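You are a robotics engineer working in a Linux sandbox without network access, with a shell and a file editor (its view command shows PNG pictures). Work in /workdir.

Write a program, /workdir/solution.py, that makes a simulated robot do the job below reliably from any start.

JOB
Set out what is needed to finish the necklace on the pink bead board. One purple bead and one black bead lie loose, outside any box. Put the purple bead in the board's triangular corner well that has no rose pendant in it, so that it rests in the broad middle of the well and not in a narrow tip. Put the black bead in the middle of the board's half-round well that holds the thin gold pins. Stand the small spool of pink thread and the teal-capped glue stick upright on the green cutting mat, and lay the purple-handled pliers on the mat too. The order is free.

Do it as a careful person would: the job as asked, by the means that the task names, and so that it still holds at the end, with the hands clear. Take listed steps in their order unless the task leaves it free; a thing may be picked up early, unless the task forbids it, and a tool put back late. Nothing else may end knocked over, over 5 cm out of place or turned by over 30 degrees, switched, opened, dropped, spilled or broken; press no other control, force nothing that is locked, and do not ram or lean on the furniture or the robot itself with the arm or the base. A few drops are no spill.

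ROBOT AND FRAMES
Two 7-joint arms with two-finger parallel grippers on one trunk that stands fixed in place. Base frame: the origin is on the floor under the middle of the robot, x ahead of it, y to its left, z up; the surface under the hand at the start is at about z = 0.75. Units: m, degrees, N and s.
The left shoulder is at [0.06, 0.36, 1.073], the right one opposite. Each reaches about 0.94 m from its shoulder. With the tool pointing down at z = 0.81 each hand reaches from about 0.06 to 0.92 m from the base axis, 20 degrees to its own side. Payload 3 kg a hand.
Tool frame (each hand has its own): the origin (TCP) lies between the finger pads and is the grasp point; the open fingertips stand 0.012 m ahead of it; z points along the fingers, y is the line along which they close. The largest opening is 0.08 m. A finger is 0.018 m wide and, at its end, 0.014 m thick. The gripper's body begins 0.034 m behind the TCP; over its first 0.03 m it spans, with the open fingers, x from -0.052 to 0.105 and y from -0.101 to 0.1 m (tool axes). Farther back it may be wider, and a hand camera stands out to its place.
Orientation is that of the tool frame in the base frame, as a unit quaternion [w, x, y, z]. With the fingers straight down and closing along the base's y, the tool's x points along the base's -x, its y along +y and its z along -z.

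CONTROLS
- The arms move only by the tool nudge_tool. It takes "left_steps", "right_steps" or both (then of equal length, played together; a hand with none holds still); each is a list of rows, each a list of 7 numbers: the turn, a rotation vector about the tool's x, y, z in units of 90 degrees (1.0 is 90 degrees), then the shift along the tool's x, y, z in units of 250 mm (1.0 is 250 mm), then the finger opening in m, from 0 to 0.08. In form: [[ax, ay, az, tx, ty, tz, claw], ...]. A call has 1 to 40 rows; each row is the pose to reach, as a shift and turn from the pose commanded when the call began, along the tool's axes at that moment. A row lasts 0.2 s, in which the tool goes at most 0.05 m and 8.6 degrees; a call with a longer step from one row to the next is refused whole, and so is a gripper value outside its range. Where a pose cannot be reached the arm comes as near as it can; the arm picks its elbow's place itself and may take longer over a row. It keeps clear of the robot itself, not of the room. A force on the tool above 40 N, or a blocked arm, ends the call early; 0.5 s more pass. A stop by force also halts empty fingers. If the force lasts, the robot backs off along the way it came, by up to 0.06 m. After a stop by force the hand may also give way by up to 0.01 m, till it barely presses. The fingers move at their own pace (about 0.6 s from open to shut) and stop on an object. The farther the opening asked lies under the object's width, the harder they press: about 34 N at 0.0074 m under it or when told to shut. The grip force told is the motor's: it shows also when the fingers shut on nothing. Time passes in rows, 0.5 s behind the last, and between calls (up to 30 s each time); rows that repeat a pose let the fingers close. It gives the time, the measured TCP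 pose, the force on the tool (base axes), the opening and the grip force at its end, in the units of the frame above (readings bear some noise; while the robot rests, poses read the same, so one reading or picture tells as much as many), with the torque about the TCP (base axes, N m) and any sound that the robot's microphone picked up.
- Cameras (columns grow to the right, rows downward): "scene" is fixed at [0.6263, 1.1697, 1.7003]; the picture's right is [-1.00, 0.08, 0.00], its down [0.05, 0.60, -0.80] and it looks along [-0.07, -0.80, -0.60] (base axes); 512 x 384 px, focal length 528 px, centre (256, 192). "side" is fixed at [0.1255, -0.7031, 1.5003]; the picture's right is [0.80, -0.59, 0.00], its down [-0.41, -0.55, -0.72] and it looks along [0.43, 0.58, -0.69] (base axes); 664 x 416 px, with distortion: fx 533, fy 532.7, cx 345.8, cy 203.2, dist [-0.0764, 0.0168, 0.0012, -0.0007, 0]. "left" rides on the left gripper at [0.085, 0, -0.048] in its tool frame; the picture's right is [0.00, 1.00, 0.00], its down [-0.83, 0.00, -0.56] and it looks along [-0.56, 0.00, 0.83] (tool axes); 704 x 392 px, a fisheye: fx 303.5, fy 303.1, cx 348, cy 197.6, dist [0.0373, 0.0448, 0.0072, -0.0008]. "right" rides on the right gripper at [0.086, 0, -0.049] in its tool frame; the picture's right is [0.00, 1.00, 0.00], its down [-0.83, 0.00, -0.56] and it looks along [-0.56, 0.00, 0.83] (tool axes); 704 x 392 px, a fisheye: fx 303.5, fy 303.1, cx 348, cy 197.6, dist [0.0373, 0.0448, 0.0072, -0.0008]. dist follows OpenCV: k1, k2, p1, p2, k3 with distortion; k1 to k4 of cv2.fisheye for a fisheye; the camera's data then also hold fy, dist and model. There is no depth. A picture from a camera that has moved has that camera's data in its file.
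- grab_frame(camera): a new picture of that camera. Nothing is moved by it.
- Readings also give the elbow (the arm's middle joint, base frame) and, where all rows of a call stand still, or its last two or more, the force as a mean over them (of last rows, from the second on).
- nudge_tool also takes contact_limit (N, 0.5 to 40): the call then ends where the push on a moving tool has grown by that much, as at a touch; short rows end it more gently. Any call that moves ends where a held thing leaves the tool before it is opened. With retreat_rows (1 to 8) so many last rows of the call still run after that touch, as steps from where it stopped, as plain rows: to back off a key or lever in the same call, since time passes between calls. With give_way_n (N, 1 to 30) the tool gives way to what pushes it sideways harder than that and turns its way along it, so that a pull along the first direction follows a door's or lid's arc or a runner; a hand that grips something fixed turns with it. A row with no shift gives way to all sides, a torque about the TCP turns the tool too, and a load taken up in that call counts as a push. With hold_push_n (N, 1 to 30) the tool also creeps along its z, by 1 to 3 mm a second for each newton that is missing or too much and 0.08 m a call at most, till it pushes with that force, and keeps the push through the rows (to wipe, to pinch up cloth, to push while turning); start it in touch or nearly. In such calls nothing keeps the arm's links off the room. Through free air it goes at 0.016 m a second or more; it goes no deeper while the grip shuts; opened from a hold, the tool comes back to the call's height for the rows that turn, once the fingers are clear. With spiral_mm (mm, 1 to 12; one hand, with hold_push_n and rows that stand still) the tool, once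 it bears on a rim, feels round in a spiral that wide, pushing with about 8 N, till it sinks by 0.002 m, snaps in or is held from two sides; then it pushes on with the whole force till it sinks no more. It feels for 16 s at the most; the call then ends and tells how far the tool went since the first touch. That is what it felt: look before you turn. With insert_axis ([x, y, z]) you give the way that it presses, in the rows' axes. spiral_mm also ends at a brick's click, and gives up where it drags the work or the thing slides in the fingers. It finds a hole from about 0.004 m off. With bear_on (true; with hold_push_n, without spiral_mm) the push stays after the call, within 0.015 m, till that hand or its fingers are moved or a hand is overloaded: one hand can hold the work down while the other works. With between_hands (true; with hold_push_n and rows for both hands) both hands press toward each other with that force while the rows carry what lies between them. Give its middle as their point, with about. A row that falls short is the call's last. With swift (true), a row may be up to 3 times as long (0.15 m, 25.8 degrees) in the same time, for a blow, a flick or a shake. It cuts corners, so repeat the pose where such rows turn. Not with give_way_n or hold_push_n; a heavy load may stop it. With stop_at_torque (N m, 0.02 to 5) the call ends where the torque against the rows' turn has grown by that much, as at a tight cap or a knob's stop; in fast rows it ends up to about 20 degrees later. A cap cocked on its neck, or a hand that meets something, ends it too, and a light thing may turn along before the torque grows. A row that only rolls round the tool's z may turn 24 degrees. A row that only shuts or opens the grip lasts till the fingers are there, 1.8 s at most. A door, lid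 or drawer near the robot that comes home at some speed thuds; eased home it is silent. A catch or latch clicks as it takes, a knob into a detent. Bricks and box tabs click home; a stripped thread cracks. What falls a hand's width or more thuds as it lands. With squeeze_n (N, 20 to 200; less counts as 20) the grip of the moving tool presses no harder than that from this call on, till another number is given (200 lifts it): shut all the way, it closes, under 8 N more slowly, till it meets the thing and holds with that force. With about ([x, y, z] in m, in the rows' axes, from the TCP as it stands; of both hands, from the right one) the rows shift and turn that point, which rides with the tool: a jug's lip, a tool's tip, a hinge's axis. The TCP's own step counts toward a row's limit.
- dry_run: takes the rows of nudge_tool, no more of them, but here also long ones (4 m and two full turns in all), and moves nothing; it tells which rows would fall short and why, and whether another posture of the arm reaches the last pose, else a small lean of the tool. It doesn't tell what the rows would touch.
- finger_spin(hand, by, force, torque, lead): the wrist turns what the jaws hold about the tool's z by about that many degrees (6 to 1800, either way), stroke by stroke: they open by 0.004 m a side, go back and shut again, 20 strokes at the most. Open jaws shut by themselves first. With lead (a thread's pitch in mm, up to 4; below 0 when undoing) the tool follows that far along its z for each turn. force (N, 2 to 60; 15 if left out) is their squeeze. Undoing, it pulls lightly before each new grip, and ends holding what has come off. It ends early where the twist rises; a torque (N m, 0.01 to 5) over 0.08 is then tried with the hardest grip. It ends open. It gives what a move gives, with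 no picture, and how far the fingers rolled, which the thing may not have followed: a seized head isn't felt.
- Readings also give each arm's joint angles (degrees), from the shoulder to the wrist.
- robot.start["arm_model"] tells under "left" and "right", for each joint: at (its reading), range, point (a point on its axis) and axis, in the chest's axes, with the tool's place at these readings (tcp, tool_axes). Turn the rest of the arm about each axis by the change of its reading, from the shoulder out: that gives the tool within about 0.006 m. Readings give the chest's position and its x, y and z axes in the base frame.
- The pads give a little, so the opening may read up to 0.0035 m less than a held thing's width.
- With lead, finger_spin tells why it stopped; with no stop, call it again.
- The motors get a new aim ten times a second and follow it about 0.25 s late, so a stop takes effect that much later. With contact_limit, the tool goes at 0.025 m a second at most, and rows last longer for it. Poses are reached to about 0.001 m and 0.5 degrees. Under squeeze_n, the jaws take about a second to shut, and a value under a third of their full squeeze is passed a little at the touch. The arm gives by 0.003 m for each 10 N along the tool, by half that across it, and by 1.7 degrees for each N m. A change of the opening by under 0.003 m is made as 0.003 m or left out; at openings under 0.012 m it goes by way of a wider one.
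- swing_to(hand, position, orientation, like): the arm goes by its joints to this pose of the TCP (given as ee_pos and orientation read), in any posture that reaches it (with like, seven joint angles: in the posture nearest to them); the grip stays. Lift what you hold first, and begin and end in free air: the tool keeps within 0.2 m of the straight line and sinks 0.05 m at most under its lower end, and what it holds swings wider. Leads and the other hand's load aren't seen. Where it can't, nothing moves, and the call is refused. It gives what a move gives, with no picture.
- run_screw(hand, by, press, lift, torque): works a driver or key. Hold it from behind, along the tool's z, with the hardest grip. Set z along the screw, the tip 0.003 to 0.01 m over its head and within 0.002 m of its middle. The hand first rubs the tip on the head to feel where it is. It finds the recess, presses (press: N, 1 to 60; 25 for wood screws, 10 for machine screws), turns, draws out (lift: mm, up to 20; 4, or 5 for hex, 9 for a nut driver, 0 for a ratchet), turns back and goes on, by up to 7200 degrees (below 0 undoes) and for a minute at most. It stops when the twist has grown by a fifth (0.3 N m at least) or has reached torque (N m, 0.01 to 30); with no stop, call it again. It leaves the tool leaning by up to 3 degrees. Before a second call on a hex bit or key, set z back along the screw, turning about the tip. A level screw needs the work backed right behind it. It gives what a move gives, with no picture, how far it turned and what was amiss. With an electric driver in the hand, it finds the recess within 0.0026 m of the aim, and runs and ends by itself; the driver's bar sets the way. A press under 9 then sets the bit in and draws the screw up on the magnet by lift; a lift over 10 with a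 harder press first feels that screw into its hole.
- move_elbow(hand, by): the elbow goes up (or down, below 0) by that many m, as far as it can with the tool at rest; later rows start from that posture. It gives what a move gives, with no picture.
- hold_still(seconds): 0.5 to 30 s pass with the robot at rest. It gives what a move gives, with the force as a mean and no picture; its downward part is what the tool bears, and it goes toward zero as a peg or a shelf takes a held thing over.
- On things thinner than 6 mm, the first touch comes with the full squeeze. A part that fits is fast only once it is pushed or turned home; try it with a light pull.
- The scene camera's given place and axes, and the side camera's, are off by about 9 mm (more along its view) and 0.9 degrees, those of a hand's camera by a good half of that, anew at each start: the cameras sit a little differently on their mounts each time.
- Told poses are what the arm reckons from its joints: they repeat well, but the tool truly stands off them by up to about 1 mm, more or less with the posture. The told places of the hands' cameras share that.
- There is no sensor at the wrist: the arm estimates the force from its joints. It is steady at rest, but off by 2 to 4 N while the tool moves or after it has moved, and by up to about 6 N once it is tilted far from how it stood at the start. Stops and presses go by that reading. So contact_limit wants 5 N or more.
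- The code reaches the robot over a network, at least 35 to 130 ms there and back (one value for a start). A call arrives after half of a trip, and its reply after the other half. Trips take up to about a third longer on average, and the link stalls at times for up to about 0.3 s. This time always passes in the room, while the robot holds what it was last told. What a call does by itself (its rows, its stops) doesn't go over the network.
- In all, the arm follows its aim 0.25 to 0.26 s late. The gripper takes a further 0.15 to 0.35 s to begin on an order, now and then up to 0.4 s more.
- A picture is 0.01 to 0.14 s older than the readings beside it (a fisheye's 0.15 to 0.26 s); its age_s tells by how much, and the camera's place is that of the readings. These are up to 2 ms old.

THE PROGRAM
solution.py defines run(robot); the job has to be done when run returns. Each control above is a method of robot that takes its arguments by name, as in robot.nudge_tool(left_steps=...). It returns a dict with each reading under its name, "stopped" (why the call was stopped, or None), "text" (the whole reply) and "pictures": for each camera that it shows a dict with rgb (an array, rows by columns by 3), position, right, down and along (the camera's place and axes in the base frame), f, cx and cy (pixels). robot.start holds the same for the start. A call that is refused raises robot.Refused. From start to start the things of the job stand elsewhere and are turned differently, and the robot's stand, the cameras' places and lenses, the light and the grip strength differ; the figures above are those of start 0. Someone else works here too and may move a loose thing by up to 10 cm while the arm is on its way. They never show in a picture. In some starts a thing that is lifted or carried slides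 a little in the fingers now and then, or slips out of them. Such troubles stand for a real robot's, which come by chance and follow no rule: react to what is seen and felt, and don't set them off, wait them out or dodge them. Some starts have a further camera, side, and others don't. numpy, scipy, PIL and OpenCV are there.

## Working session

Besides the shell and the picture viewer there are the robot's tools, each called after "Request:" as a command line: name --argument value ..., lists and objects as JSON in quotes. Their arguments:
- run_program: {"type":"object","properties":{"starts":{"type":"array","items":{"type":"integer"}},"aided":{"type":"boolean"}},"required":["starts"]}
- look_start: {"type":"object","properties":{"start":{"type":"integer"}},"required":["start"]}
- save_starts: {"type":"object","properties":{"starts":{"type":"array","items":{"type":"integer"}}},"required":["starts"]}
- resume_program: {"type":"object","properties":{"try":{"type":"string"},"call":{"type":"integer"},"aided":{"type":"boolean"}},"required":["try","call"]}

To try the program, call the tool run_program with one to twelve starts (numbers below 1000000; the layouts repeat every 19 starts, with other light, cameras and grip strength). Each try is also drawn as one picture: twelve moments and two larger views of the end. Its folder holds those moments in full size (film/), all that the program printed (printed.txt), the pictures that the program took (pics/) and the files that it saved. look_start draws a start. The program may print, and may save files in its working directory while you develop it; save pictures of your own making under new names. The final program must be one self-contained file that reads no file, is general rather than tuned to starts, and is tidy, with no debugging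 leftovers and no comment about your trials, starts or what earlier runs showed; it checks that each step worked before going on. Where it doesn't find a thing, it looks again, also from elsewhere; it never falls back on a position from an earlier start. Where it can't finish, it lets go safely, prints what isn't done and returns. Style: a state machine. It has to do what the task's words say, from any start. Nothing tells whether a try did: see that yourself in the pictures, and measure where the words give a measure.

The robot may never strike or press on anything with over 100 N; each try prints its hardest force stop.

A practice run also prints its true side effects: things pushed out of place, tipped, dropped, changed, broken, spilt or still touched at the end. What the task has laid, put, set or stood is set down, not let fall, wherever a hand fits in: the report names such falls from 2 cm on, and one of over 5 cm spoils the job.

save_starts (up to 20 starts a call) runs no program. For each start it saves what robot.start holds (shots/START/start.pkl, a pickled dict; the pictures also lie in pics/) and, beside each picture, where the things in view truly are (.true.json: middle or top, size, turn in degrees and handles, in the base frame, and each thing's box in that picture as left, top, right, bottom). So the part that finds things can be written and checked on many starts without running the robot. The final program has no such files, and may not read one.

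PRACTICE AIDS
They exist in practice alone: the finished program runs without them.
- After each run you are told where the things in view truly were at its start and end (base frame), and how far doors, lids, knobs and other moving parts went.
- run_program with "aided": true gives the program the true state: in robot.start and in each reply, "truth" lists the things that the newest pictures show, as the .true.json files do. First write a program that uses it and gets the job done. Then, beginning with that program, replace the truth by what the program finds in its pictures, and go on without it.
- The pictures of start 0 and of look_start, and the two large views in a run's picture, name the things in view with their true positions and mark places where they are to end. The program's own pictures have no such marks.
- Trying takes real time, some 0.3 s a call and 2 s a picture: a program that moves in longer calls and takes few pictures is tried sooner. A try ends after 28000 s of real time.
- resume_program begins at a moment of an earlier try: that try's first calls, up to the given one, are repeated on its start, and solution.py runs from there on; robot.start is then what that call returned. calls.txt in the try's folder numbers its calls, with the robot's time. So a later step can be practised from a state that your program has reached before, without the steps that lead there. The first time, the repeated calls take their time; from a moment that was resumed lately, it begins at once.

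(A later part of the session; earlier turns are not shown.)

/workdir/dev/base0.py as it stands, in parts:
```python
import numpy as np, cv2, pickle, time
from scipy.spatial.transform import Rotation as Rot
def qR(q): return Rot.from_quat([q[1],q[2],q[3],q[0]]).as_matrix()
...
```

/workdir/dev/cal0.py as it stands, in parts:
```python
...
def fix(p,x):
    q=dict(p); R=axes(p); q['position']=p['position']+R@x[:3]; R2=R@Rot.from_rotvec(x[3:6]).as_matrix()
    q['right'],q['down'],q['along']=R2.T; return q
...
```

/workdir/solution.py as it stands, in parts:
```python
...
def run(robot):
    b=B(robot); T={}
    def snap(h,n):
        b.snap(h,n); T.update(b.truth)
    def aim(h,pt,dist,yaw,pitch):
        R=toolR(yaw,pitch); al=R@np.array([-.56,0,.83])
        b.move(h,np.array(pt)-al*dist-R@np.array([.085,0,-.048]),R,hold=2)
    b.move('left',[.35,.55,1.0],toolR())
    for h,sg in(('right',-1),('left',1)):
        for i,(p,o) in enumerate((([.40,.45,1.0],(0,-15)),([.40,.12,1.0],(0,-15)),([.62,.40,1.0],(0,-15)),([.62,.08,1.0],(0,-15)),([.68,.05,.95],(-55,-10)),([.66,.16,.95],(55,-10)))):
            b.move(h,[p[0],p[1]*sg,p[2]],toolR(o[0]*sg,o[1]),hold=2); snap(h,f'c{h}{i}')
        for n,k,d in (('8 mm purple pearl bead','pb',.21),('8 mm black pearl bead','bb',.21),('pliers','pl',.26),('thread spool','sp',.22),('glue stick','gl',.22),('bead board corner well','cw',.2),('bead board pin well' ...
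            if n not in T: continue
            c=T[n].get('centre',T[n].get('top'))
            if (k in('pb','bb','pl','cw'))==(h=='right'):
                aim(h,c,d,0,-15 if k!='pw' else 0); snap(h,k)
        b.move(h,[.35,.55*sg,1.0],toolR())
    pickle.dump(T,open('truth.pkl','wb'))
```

View /workdir/view/t.png

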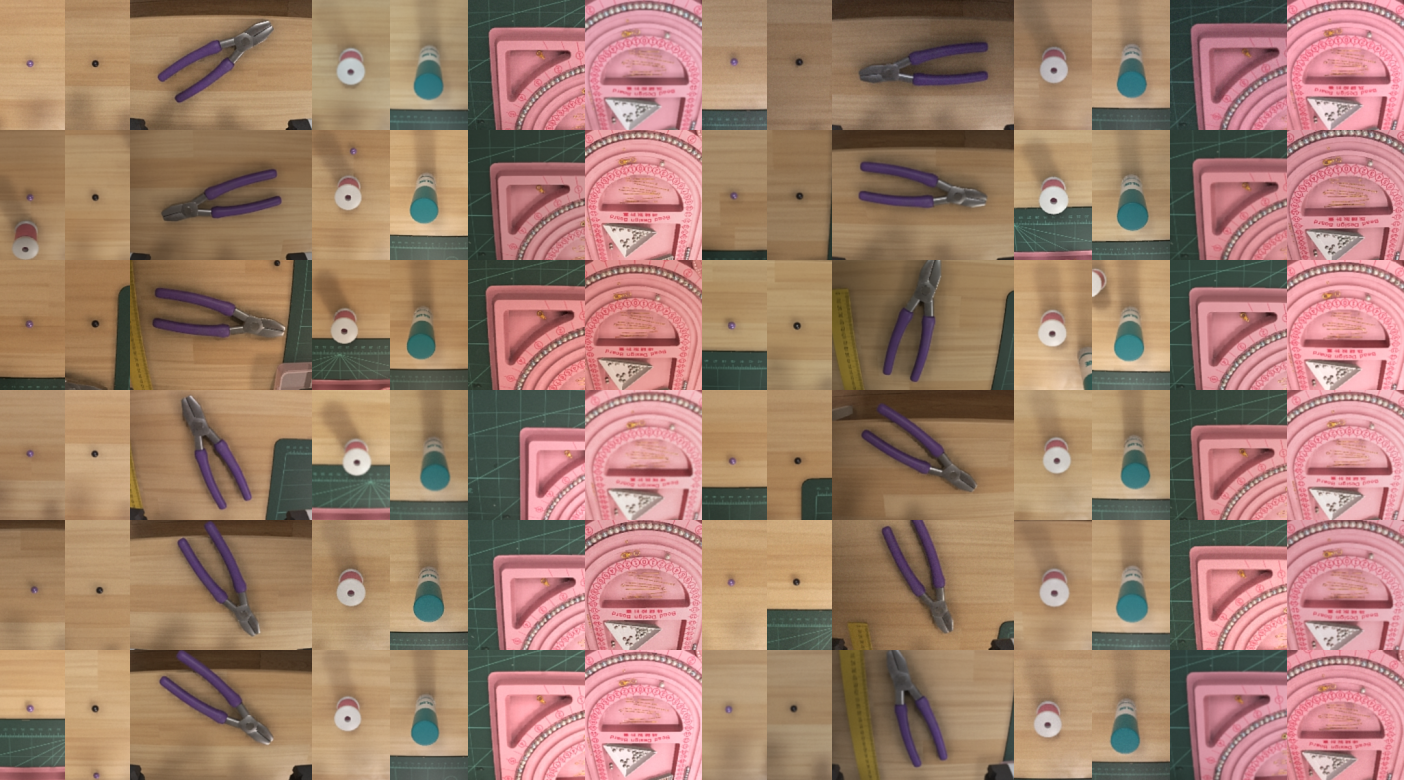

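```bash
cd /workdir; mkdir -p src; cat > src/10_head.py <<'E'
"""Set out the beads and tools for the necklace.

Everything is found with the hand cameras, which are first calibrated on the cutting mat.
A state machine then takes one thing at a time: find, plan, grasp, carry, set down, check.
Units are metres, degrees and newtons, in the robot's base frame.
"""
import itertools
from dataclasses import dataclass, field
from enum import Enum, auto

import cv2
import numpy as np
from scipy import ndimage, optimize
from scipy.spatial.transform import Rotation

# Heights of the surfaces.
TABLE = 0.750
MAT = TABLE + 0.003
WELL_FLOOR = MAT + 0.002
BOARD = MAT + 0.013

E
cat > src/20_geom.py <<'E'

# ---------------------------------------------------------------- geometry

def wrap(angle, period=360.0):
    return (angle + period / 2) % period - period / 2


def heading(vector):
    return float(np.degrees(np.arctan2(vector[1], vector[0])))


def turn2(angle):
    c, s = np.cos(np.radians(angle)), np.sin(np.radians(angle))
    return np.array([[c, -s], [s, c]])


def at_height(xy, z):
    xy = np.asarray(xy, float)[..., :2]
    return np.concatenate([xy, np.broadcast_to(z, xy.shape[:-1])[..., None]], -1)


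def distance(a, b):
    """Distance in the plane of the table."""
    return float(np.linalg.norm(np.asarray(a)[:2] - np.asarray(b)[:2]))


def ring(radius, count):
    angles = np.arange(count) * 2 * np.pi / count
    return radius * np.stack([np.cos(angles), np.sin(angles)], -1)


def disc(radius, step):
    line = np.arange(-(radius // step), radius // step + 1) * step
    points = np.stack(np.meshgrid(line, line), -1).reshape(-1, 2)
    return points[np.linalg.norm(points, axis=1) <= radius]


def block(step, *ranges):
    """Points that fill a box given by one (low, high) pair for each axis."""
    lines = [np.linspace(a, b, int(np.ceil((b - a) / step)) + 1) for a, b in ranges]
    return np.stack(np.meshgrid(*lines, indexing="ij"), -1).reshape(-1, len(ranges))


def blur(image, sigma):
    return cv2.GaussianBlur(np.asarray(image, np.float32), (0, 0), sigma)


def ramp(value, low, high):
    """A soft threshold: 0 at low, 1 at high."""
    return np.clip((value - low) / (high - low), 0, 1)


class Grid:
    """A top-down raster; rows run along x and columns along y."""

    def __init__(self, low, high, cell):
        self.low, self.cell = np.asarray(low, float)[:2], cell
        self.shape = tuple(np.round((np.asarray(high)[:2] - self.low) / cell).astype(int) + 1)
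        self.points = self.place(np.moveaxis(np.indices(self.shape), 0, -1))

    @classmethod
    def around(cls, middle, radius, cell):
        middle = np.asarray(middle)[:2]
        return cls(middle - radius, middle + radius, cell)

    def place(self, index):
        return self.low + np.asarray(index) * self.cell

    def index(self, points):
        index = np.round((np.asarray(points)[..., :2] - self.low) / self.cell).astype(int)
        return tuple(np.clip(index[..., axis], 0, self.shape[axis] - 1) for axis in (0, 1))

E
cat > src/30_cam.py <<'E'

# ---------------------------------------------------------------- hand cameras

class Camera:
    """What has been learnt about one hand camera: its mounting error and its colour cast."""

    def __init__(self):
        self.error = np.zeros(6)
        self.gain = np.ones(3, np.float32)

    def balance(self, views):
        """Set the colour gains so that the wood of the table gets its nominal tint."""
        rgb = np.concatenate([v.rgb[20:270:4, 120:-120:4].reshape(-1, 3) for v in views]) + 1.0
        red, blue = np.log(rgb[:, 0] / rgb[:, 1]), np.log(rgb[:, 2] / rgb[:, 1])
        wood = (red > 0.03) & (blue < -0.12) & (rgb[:, 1] > 70) & (rgb[:, 0] < 245)
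        if wood.sum() > 500:
            self.gain = np.exp([WOOD_TINT[0] - np.median(red[wood]), 0,
                                WOOD_TINT[1] - np.median(blue[wood])]).astype(np.float32)
        for view in views:
            view.forget()

    def calibrate(self, views):
        """Fit the mounting error so that rays to the same marks meet; tell whether they do."""
        marks = [view.marks() for view in views]
        origins = np.array([view.told_origin for view in views])
        axes = np.array([view.told_axes for view in views])

        def sight(error, index, rays):
            rays = rays @ Rotation.from_rotvec(error[3:]).as_matrix().T
            rays = np.einsum("...ij,...j->...i", axes[index], rays)
            origin = origins[index] + axes[index] @ error[:3]
            slope = rays[:, :2] / rays[:, 2:]
            return origin[..., :2] + slope * (TABLE - origin[..., 2:]), slope

        def pair_up(error, gate):
            places = [sight(error, i, mark[0])[0] for i, mark in enumerate(marks)]
            found = []
            for i, j in itertools.combinations(range(len(views)), 2):
                if min(len(places[i]), len(places[j])) < 2:
                    continue
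                unlike = cdist(marks[i][1], marks[j][1])
                apart = cdist(places[i], places[j])
                unlike[apart > gate] = 1e4
                best = unlike.argmin(1)
                first, second = np.partition(unlike, 1, axis=1)[:, :2].T
                mutual = unlike.argmin(0)[best] == np.arange(len(best))
                keep = np.flatnonzero(mutual & (first < 230) & (first < 0.7 * second))
                found.append((np.full(len(keep), i), marks[i][0][keep], np.full(len(keep), j),
                              marks[j][0][best[keep]], marks[i][2][keep]))
            return [np.concatenate(column) for column in zip(*found)]

        def misses(error, i, rays_i, j, rays_j, heights):
            (a, slope_a), (b, slope_b) = sight(error, i, rays_i), sight(error, j, rays_j)
            gap, slope = a - b, slope_a - slope_b
            height = -(gap * slope).sum(1) / np.maximum((slope * slope).sum(1), 1e-6)
            height = np.clip(height, heights[:, 0] - TABLE, heights[:, 1] - TABLE)
            return gap + slope * height[:, None]

        def fit(error, pairs, scales):
            def residuals(e):
                return np.r_[misses(e, *pairs).ravel(), 0.001 * e / MOUNT_SPREAD]
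            for scale in scales:
                result = optimize.least_squares(residuals, error, loss="cauchy", f_scale=scale,
                                                x_scale=MOUNT_SPREAD)
                error = result.x
            return result

        pairs = pair_up(np.zeros(6), 0.04)
        if not pairs or len(pairs[0]) < 30:
            return False
        trials = [fit(np.array([0, 0, along, 0, 0, 0]), pairs, (0.003, 0.001))
                  for along in (-0.012, 0.0, 0.012)]
        error = min(trials, key=lambda trial: trial.cost).x
        pairs = pair_up(error, 0.012)
        self.error = fit(error, pairs, (0.001,)).x
        agreeing = np.linalg.norm(misses(self.error, *pairs), axis=1) < 0.0015
        return agreeing.sum() >= 80 and agreeing.mean() > 0.5


class View:
    """One fisheye picture with its corrected pose and its colour classes."""

    def __init__(self, picture, camera, opening):
        self.rgb = np.asarray(picture["rgb"])
        self.camera, self.opening = camera, opening
        self.told_origin = np.asarray(picture["position"], float)
        self.told_axes = np.array([picture[k] for k in ("right", "down", "along")], float).T
        self.focal = np.array([picture["f"], picture.get("fy", picture["f"])])
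        self.centre = np.array([picture["cx"], picture["cy"]])
        self.lens = np.r_[np.asarray(picture.get("dist", np.zeros(4)))[:4][::-1], 1.0]
        self.layers = {}

    def forget(self):
        self.layers = {}

    @property
    def origin(self):
        return self.told_origin + self.told_axes @ self.camera.error[:3]

    @property
    def axes(self):
        return self.told_axes @ Rotation.from_rotvec(self.camera.error[3:]).as_matrix()

    def pixels(self, points):
        local = (np.asarray(points) - self.origin) @ self.axes
        off_axis = np.maximum(np.hypot(local[..., 0], local[..., 1]), 1e-9)
        angle = np.minimum(np.arctan2(off_axis, local[..., 2]), 1.5)
        stretch = angle * np.polyval(self.lens, angle * angle) / off_axis
        return local[..., :2] * stretch[..., None] * self.focal + self.centre

    def rays(self, pixels):
        """Unit rays through pixels, in the camera's own axes."""
        flat = (np.asarray(pixels, float) - self.centre) / self.focal
        bent = np.maximum(np.linalg.norm(flat, axis=-1, keepdims=True), 1e-9)
        angle = bent
        for _ in range(30):
            angle = (angle + bent / np.polyval(self.lens, angle * angle)) / 2
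        return np.concatenate([flat / bent * np.sin(angle), np.cos(angle)], -1)

    def ground(self, pixels, z):
        rays = self.rays(pixels) @ self.axes.T
        return self.origin + rays * (z - self.origin[2]) / np.minimum(rays[..., 2:], -0.05)

    def sample(self, name, points):
        """A layer's values where the points appear; 0 outside the picture."""
        pixels = self.pixels(points).astype(np.float32)
        flat = pixels.reshape(-1, 2)
        padded = np.resize(flat, (-(-len(flat) // 512), 512, 2))
        layer = self.layer(name)
        values = cv2.remap(layer, padded, None, cv2.INTER_LINEAR)
        return values.reshape(-1, *layer.shape[2:])[:len(flat)].reshape(pixels.shape[:-1] + layer.shape[2:])

    def slant(self, points):
        """How far from the vertical the camera looks at the points."""
        offset = np.asarray(points) - self.origin
        return np.degrees(np.arctan2(np.hypot(offset[..., 0], offset[..., 1]), -offset[..., 2]))

    def layer(self, name):
        if not self.layers:
            self.layers = colour_layers(self.rgb * self.camera.gain, self.unobstructed())
        return self.layers[name]

    def unobstructed(self):
        """The part of the picture that lies within the lens and is not hidden by the hand."""
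        rows, columns = np.indices(self.rgb.shape[:2])
        across = np.abs(columns - self.centre[0]) / self.focal[0]
        down = (rows - self.centre[1]) / self.focal[1]
        fingers = (down > 0.20) & (across > 4.0 * self.opening - 0.08)
        return (np.hypot(across, down) < 1.12) & (down < 0.52) & ~fingers

    def marks(self):
        """Distinct marks near the table: their rays, descriptors and possible heights."""
        grid = Grid.around(self.origin, 0.36, 0.001)
        points = at_height(grid.points, MAT)
        grey = cv2.createCLAHE(2.0, (6, 6)).apply(
            np.clip(self.sample("level", points), 0, 255).astype(np.uint8))
        usable = ndimage.binary_erosion(self.sample("seen", points) > 0.9, iterations=6)
        usable &= self.slant(points) < 55
        sift = cv2.SIFT_create(2000, contrastThreshold=0.015)
        keys, descriptors = sift.detectAndCompute(grey, usable.astype(np.uint8))
        if not keys:
            return np.zeros((0, 3)), np.zeros((0, 128)), np.zeros((0, 2))
        places = at_height(grid.place([key.pt[::-1] for key in keys]), MAT)
        heights = np.tile([TABLE, TABLE + 0.03], (len(keys), 1))
        for name, z in (("wood", TABLE), ("mat", MAT)):
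            heights[blur(self.sample(name, points), 5)[grid.index(places)] > 0.9] = z
        return self.rays(self.pixels(places)), descriptors, heights

E
cat > src/25_colour.py <<'E'

# ---------------------------------------------------------------- colours

WOOD_TINT = (0.25, -0.40)       # log(red / green) and log(blue / green) of the table
MOUNT_SPREAD = np.array([0.005, 0.005, 0.01, 0.01, 0.01, 0.01])


def colour_layers(rgb, seen):
    """Soft colour classes of a colour-balanced picture, each from 0 to 1."""
    rgb = blur(rgb, 0.7) + 4.0
    level = rgb.mean(2)
    red, blue = np.log(rgb[..., 0] / rgb[..., 1]), np.log(rgb[..., 2] / rgb[..., 1])
    classes = {
        "wood": ramp(red, 0.08, 0.14) * ramp(blue, -0.15, -0.22),
        "mat": ramp(red, -0.05, -0.10),
    }
    layers = {name: (value * seen).astype(np.float32) for name, value in classes.items()}
    layers.update(level=level, red=red, blue=blue, seen=seen.astype(np.float32), rgb=rgb)
    return layers

E
sed -i 's/^from scipy.spatial.transform/from scipy.spatial.distance import cdist\nfrom scipy.spatial.transform/' src/10_head.py
cat > dev/lib.py <<'E'
import glob,pickle,os,sys,types,json
import numpy as np, cv2
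def source(): return ''.join(open(f).read() for f in sorted(glob.glob('/workdir/src/*.py')))
def load():
    open('/tmp/sol_dev.py','w').write(source()); sys.path.insert(0,'/tmp')
    import importlib, sol_dev; return sol_dev
S=load()
def survey(s,cal=True):
    d=f'/workdir/runs/005_start{s}'; cams={h:S.Camera() for h in('left','right')}; V={}
    for f in sorted(glob.glob(d+'/*.pkl')):
        n=os.path.basename(f)[:-4]
        if n in('truth','cal'): continue
        r=pickle.load(open(f,'rb')); (h,p),=r['pictures'].items()
        V[n]=S.View(p,cams[h],.08); V[n].truth={t['name']:t for t in r['truth']}
    for h in cams: cams[h].balance([V[f'c{h}{i}'] for i in range(6)])
    if cal:
        c=pickle.load(open(d+'/cal.pkl','rb'))
        for h in cams: cams[h].error=c[h]
    return V,cams,pickle.load(open(d+'/truth.pkl','rb'))
def show(tiles,cols,path='/workdir/view/t.png'):
    tiles=[np.clip(t,0,255).astype(np.uint8) for t in tiles]
    tiles=[np.dstack([t]*3) if t.ndim==2 else t for t in tiles]
    H=max(t.shape[0] for t in tiles);W=max(t.shape[1] for t in tiles)
    can=np.zeros((-(-len(tiles)//cols)*H,cols*W,3),np.uint8)
    for i,t in enumerate(tiles): can[i//cols*H:i//cols*H+t.shape[0],i%cols*W:i%cols*W+t.shape[1]]=t
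    cv2.imwrite(path,can[:,:,::-1])
E
cat > dev/t_cal.py <<'E'
from lib import *
import time
for s in range(1,13):
    V,cams,T=survey(s,False)
    for h in cams:
        t=time.time()
        ok=cams[h].calibrate([V[f'c{h}{i}'] for i in (2,3,4,5)]); e4=cams[h].error.copy(); cams[h].error=np.zeros(6)
        ok2=cams[h].calibrate([V[f'c{h}{i}'] for i in range(6)]); e=cams[h].error
        print(s,h,ok,ok2,np.round(e[:3]*1000,1),np.round(np.degrees(e[3:]),2),'d4',np.round((e4-e)[:3]*1000,1),np.round(cams[h].gain,2),round(time.time()-t,1))
    pickle.dump({h:cams[h].error for h in cams},open(f'/workdir/runs/005_start{s}/cal.pkl','wb'))
E
cd dev; python3 t_cal.py
```

```text
1 left True True [ 2.  -0.5  4.6] [-0.31 -0.33 -0.46] d4 [-0.   0.2 -0. ] [1.11 1.   0.87] 4.5
1 right True True [ 3.2  2.7 -7. ] [-0.05 -0.12 -0.14] d4 [-0.   0.  -0.3] [1.03 1.   0.9 ] 6.1
2 left True True [ 5.5  3.2 -4. ] [-0.04 -0.15 -0.81] d4 [0.1 0.2 0.1] [1.03 1.   0.93] 6.0
2 right True True [  1.4  -0.9 -14.8] [0.22 0.52 0.09] d4 [ 0.2  0.2 -0.3] [1.02 1.   0.94] 4.5
3 left True True [ 6.  -0.5 -1.6] [-0.11  0.38 -0.11] d4 [-0.  -0.  -0.1] [0.99 1.   0.98] 4.9
3 right True True [2.9 2.7 8.5] [ 0.33  0.2  -0.37] d4 [ 0.1  0.  -0.2] [0.99 1.   0.97] 5.6
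4 left True True [-4.3  0.7  5.5] [ 0.21 -0.09 -0.52] d4 [ 0.   0.  -0.1] [1.06 1.   0.92] 4.5
4 right True True [ 3.6  2.2 -7. ] [-0.11 -0.07 -0.48] d4 [0.3 0.  0.3] [1.03 1.   0.89] 4.8
5 left True True [ 0.6  0.5 10.8] [ 0.14 -0.18  0.11] d4 [-0.1  0.   0.2] [1.04 1.   0.92] 6.4
5 right True True [-1.8 -2.9 -6.7] [0.57 0.13 0.21] d4 [-0.5 -0.6  0.2] [1.04 1.   0.9 ] 5.8
6 left True True [ 2.1  0.8 -6.3] [-0.55  0.37 -0.15] d4 [-0.   0.1 -0.1] [1.06 1.   0.89] 5.6
6 right True True [ 2.6  5.9 -0.4] [-0.33  0.05 -0.09] d4 [-0.1 -0.2 -0.2] [1.03 1.   0.92] 5.5
7 left True True [0.6 1.2 4.7] [-0.27 -0.13 -0.42] d4 [-0.1 -0.1 -0.1] [1.05 1.   0.86] 6.2
7 right True True [0.4 3.8 6.9] [ 0.18 -0.    0.16] d4 [ 0.2  0.2 -0.3] [1.05 1.   0.84] 6.6
8 left True True [-1.   2.3 12.8] [0.25 0.06 0.86] d4 [0.  0.3 0.1] [1.07 1.   0.89] 5.9
8 right True True [ 2.4 -0.9  0. ] [-0.11 -0.13 -0.15] d4 [-0.4 -0.5  0.9] [1.04 1.   0.9 ] 5.2
9 left True True [2.4 0.4 6.3] [ 0.4  -0.5  -0.73] d4 [-0.  -0.1  0.2] [1.04 1.   0.91] 5.8
9 right True True [ 1.6 -1.   7.9] [-0.02  0.36 -0.77] d4 [-0.1 -0.1  0.1] [1.07 1.   0.92] 4.7
10 left True True [-3.8  1.1  2.3] [-0.07  0.02 -0.46] d4 [-0.1  0.2 -0.2] [1.06 1.   0.9 ] 6.3
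10 right True True [ 1.6 -4.4 -3. ] [0.41 0.27 0.36] d4 [-0.  -0.2  0.5] [1.02 1.   0.93] 5.4
11 left True True [ 0.1  1.2 14.3] [ 0.39 -0.46 -0.77] d4 [ 0.1  0.  -0.1] [1.05 1.   0.89] 5.8
11 right True True [ 3.8  3.8 -4.3] [ 0.03 -0.06 -0.03] d4 [ 0.   0.1 -0.3] [1.03 1.   0.93] 7.2
12 left True True [ 2.4 -2.   1.8] [ 0.12  0.7  -0.21] d4 [-0.2  0.1 -0.2] [1.03 1.   0.88] 6.8
12 right True True [ 5.3  6.  -2.6] [-0.32  0.34 -0.03] d4 [-0.1 -0.1  0.1] [1.08 1.   0.86] 4.6
```

```bash
cd /workdir; sed -i 's/WOOD_TINT = (0.25, -0.40) /WOOD_TINT = (0.21, -0.30) /; s/ramp(red, 0.08, 0.14) \* ramp(blue, -0.15, -0.22)/ramp(red, 0.06, 0.12) * ramp(blue, -0.10, -0.17)/' src/25_colour.py; cat > dev/t_col.py <<'E'
from lib import *
C={}; PL=[];BD=[];SP=[];GL=[]
def add(k,v,pts):
    ok=(v.sample('seen',pts)>.9)&(v.slant(pts)<48)
    if ok.mean()<.9: return
    ref=np.median(v.layer('level')[v.layer('seen')>0])
    C.setdefault(k,[]).append(np.c_[v.sample('red',pts),v.sample('blue',pts),v.sample('level',pts)][ok])
for s in range(1,13):
    V,cams,T=survey(s)
    g=lambda n:np.array(T[n].get('centre',T[n].get('top')))
    for n,v in V.items():
        add('pbead',v,S.at_height(g('8 mm purple pearl bead')[:2]+S.disc(.0025,.001),.754))
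        add('bbead',v,S.at_height(g('8 mm black pearl bead')[:2]+S.disc(.0025,.001),.754))
        add('captop',v,S.at_height(g('glue stick')[:2]+S.disc(.009,.004),.847))
        for k,nm,z0,z1,r in(('capside','glue stick',.818,.83,.0125),('gluebody','glue stick',.77,.78,.012),('thread','thread spool',.757,.768,.011)):
            c=g(nm); d=v.origin[:2]-c[:2]; d/=np.linalg.norm(d)
            if v.slant(c)>25: add(k,v,np.array([[*(c[:2]+S.turn2(a)@d*r),z] for a in(-40,-20,0,20,40) for z in(z0,(z0+z1)/2,z1)]))
        add('spooltop',v,S.at_height(g('thread spool')[:2]+S.ring(.009,12),.793))
        m=g('cutting mat')
        add('mat',v,S.at_height(m[:2]+S.block(.02,(-.2,-.08),(-.29,-.16)),.753))
        add('mat',v,S.at_height(m[:2]+S.block(.02,(-.2,-.13),(.14,.29)),.753))
        add('board',v,S.at_height(m[:2]+S.block(.01,(-.14,-.07),(-.1,0)),.76))
        for dx in(-.45,-.3): add('wood',v,S.at_height(m[:2]+S.block(.02,(dx,dx+.04),(.3,.4)),.75))
        add('wood',v,S.at_height(m[:2]+S.block(.02,(-.25,-.235),(-.3,-.1)),.75))
        add('ruler',v,S.at_height(m[:2]+S.block(.01,(-.12,0),(-.535,-.525)),.753))
        add('handle',v,S.at_height(np.array(T['pliers']['handles'][0])[:2]+S.disc(.002,.001),.76))
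        add('head',v,S.at_height(g('pliers')[:2]+S.turn2(T['pliers']['yaw'])@[.05,-.008]+S.disc(.005,.002),.76))
    G=S.Grid((-.05,-.1),(.05,.1),.0004); P=G.points[...,::-1]
    PL.append(V['pl'].sample('rgb',S.at_height(g('pliers')[:2]+P@S.turn2(T['pliers']['yaw']).T,.758)))
    G=S.Grid((-.17,-.13),(.03,.13),.0004); c=g('bead board pin well')[:2]+[.053,0]
    BD.append(V['cw'].sample('rgb',S.at_height(c+G.points,.766)));BD.append(V['pw'].sample('rgb',S.at_height(c+G.points,.766)))
for k,a in C.items():
    a=np.concatenate(a); print('%-9s'%k,len(a),*[np.round(np.percentile(a[:,i],[1,10,50,90,99]),2 if i<2 else 0) for i in range(3)])
pl=np.median(PL,0); b1=np.median(BD[0::2],0); b2=np.median(BD[1::2],0)
def grid(im,r0,c0,st):
    im=im.copy()
    for r in np.arange(np.ceil(r0/st)*st,r0+im.shape[0]*.0004,st):
        cv2.putText(im,'%d'%round(r*1000),(0,int((r-r0)/.0004)+3),0,.3,(255,255,255))
        for c in np.arange(np.ceil(c0/st)*st,c0+im.shape[1]*.0004,st):
            cv2.circle(im,(int(round((c-c0)/.0004)),int(round((r-r0)/.0004))),1,(0,0,255),-1)
    for c in np.arange(np.ceil(c0/st)*st,c0+im.shape[1]*.0004,st): cv2.putText(im,'%d'%round(c*1000),(int((c-c0)/.0004)-8,10),0,.3,(255,255,255))
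    return im
show([grid(b1,-.17,-.13,.02),grid(b2,-.17,-.13,.02),grid(pl,-.05,-.1,.01)[:251]],2)
im=cv2.imread('/workdir/view/t.png'); cv2.imwrite('/workdir/view/t.png',im[:755])
E
cd dev; python3 t_col.py
```

```text
bbead     1596 [0.06 0.11 0.19 0.25 0.3 ] [-0.37 -0.29 -0.18 -0.05  0.  ] [ 30.  39.  55.  76. 106.]
thread    870 [0.19 0.31 0.57 0.62 0.64] [-0.1  -0.05  0.    0.05  0.08] [ 62.  76.  98. 120. 148.]
head      1092 [0.08 0.16 0.21 0.25 0.27] [-0.37 -0.33 -0.29 -0.18 -0.07] [ 40.  60.  95. 124. 142.]
pbead     1974 [0.16 0.22 0.27 0.3  0.34] [-0.07  0.05  0.21  0.3   0.35] [ 66.  88. 115. 140. 167.]
gluebody  806 [-0.11  0.03  0.11  0.17  0.2 ] [-0.22 -0.2  -0.14 -0.1  -0.08] [ 80.  99. 131. 166. 188.]
wood      2479 [0.15 0.17 0.2  0.24 0.26] [-0.35 -0.33 -0.29 -0.26 -0.2 ] [ 88. 107. 140. 167. 190.]
spooltop  792 [0.02 0.03 0.04 0.04 0.05] [-0.06 -0.04 -0.03 -0.02 -0.01] [153. 176. 205. 225. 249.]
captop    693 [-1.19 -1.13 -0.95 -0.68 -0.57] [-0.02  0.02  0.04  0.04  0.05] [ 61.  71.  99. 109. 119.]
mat       4078 [-0.34 -0.31 -0.26 -0.16 -0.09] [-0.15 -0.14 -0.12 -0.09 -0.06] [ 45.  53.  66.  87. 108.]
capside   449 [-0.81 -0.68 -0.49 -0.3  -0.13] [-0.18 -0.14 -0.08 -0.03 -0.01] [ 53.  58.  69.  85. 101.]
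board     7192 [0.12 0.29 0.4  0.52 0.63] [-0.12 -0.01  0.04  0.07  0.1 ] [ 91. 126. 176. 205. 220.]
handle    559 [0.18 0.19 0.21 0.23 0.25] [-0.35 -0.3  -0.27 -0.25 -0.22] [ 61.  86. 107. 131. 145.]
ruler     349 [0.19 0.19 0.2  0.22 0.22] [-0.93 -0.89 -0.85 -0.81 -0.79] [ 73.  84. 102. 118. 135.]
```

View /workdir/view/t.png

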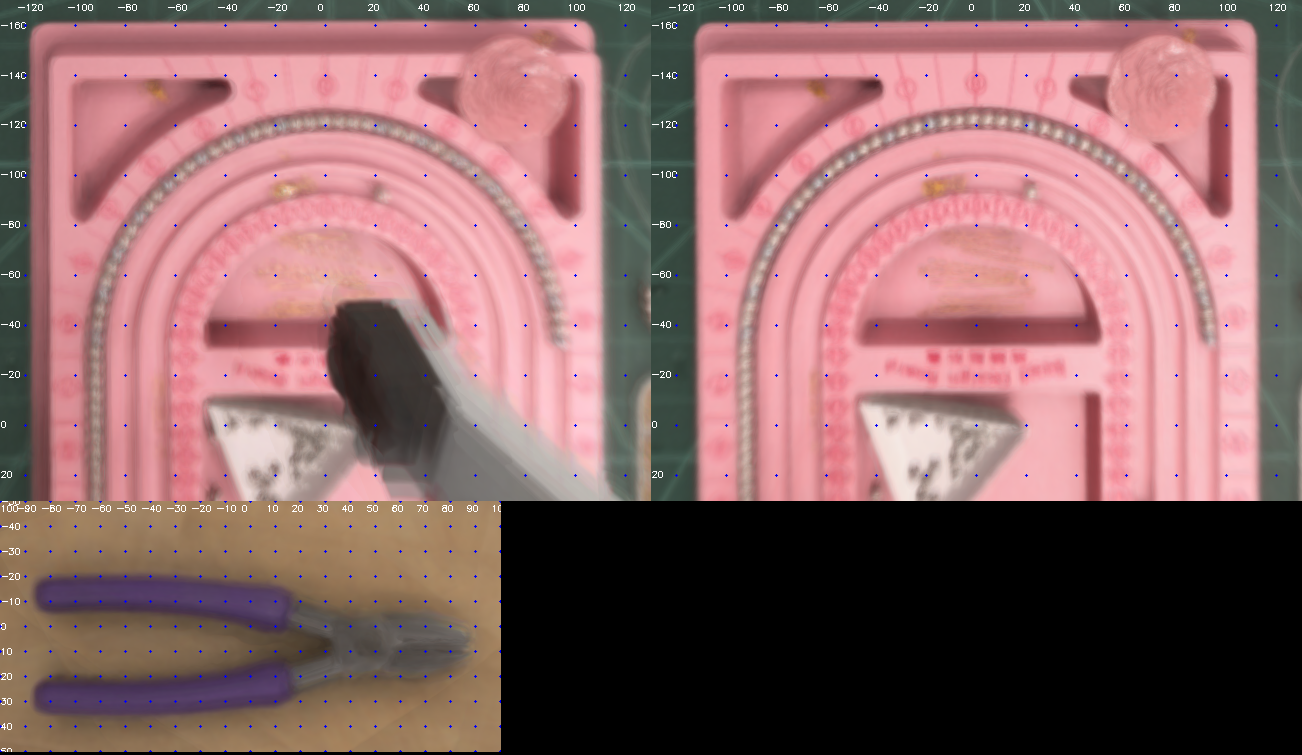

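```bash
cd /workdir
cat > src/25_colour.py <<'E'

# ---------------------------------------------------------------- colours

WOOD_TINT = (0.21, -0.30)       # log(red / green) and log(blue / green) of the table
MOUNT_SPREAD = np.array([0.005, 0.005, 0.01, 0.01, 0.01, 0.01])


def colour_layers(rgb, seen):
    """Soft colour classes of a colour-balanced picture, each from 0 to 1."""
    def tints(sigma):
        soft = blur(rgb, sigma) + 4.0
        return np.log(soft[..., 0] / soft[..., 1]), np.log(soft[..., 2] / soft[..., 1]), soft.mean(2)

    def morph(image, operation, size):
        return cv2.morphologyEx(image, operation, np.ones((size, size), np.uint8))

    red, blue, level = tints(0.7)
    calm_red, calm_blue, calm_level = tints(1.2)
    unshaded = ramp(calm_level / morph(calm_level, cv2.MORPH_CLOSE, 21), 0.62, 0.72)
    wood = (ramp(calm_red, 0.07, 0.11) * ramp(calm_red, 0.36, 0.31) * unshaded
            * ramp(calm_blue + 0.5 * calm_red, -0.06, -0.10) * ramp(calm_blue, -0.56, -0.48))
    mat = (ramp(calm_red, -0.06, -0.11) * ramp(calm_red, -0.62, -0.52)
           * ramp(calm_blue, 0.04, -0.01) * ramp(calm_blue, -0.36, -0.28))
    pink = ramp(red, 0.16, 0.26) * ramp(blue, -0.14, -0.07) * ramp(blue - 0.4 * red, 0.06, 0.0)
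    white = (ramp(np.abs(red - 0.03), 0.14, 0.08) * ramp(np.abs(blue + 0.02), 0.17, 0.10)
             * ramp(level, 95, 125))
    classes = {
        "wood": morph(wood, cv2.MORPH_OPEN, 5),
        "mat": morph(mat, cv2.MORPH_OPEN, 5),
        "pink": pink,
        "white": white,
        "board": np.maximum(pink, white),
        "thread": pink * ramp(red, 0.30, 0.45),
        "teal": ramp(red, -0.36, -0.60) * ramp(blue, -0.14, -0.05) * ramp(blue, 0.30, 0.20),
        "purple": ramp(blue - 0.3 * red, -0.05, 0.12) * ramp(red, -0.05, 0.08),
        "shade": ramp(level / morph(level, cv2.MORPH_CLOSE, 31), 0.85, 0.60),
    }
    layers = {name: (value * seen).astype(np.float32) for name, value in classes.items()}
    layers.update(level=level, red=red, blue=blue, seen=seen.astype(np.float32), rgb=rgb)
    return layers

E
cat > dev/t_cls.py <<'E'
from lib import *
tiles=[]
for s,n in ((1,'cleft3'),(3,'cright2'),(9,'cleft1')):
    V,cams,T=survey(s); v=V[n]; L=v.layer
    im=np.zeros(v.rgb.shape,np.float32)
    for k,c in (('wood',(200,150,80)),('mat',(0,110,0)),('pink',(255,120,180)),('white',(255,255,255)),('teal',(0,255,255)),('purple',(120,0,255)),('thread',(255,0,0))):
        a=L(k)[...,None]; im=im*(1-a)+a*np.array(c)
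    im[L('seen')==0]=v.rgb[L('seen')==0]*.5
    tiles+=[v.rgb[:360],im[:360]]
show(tiles,2)
E
cd dev; python3 t_cls.py
```

```text
(no output)
```

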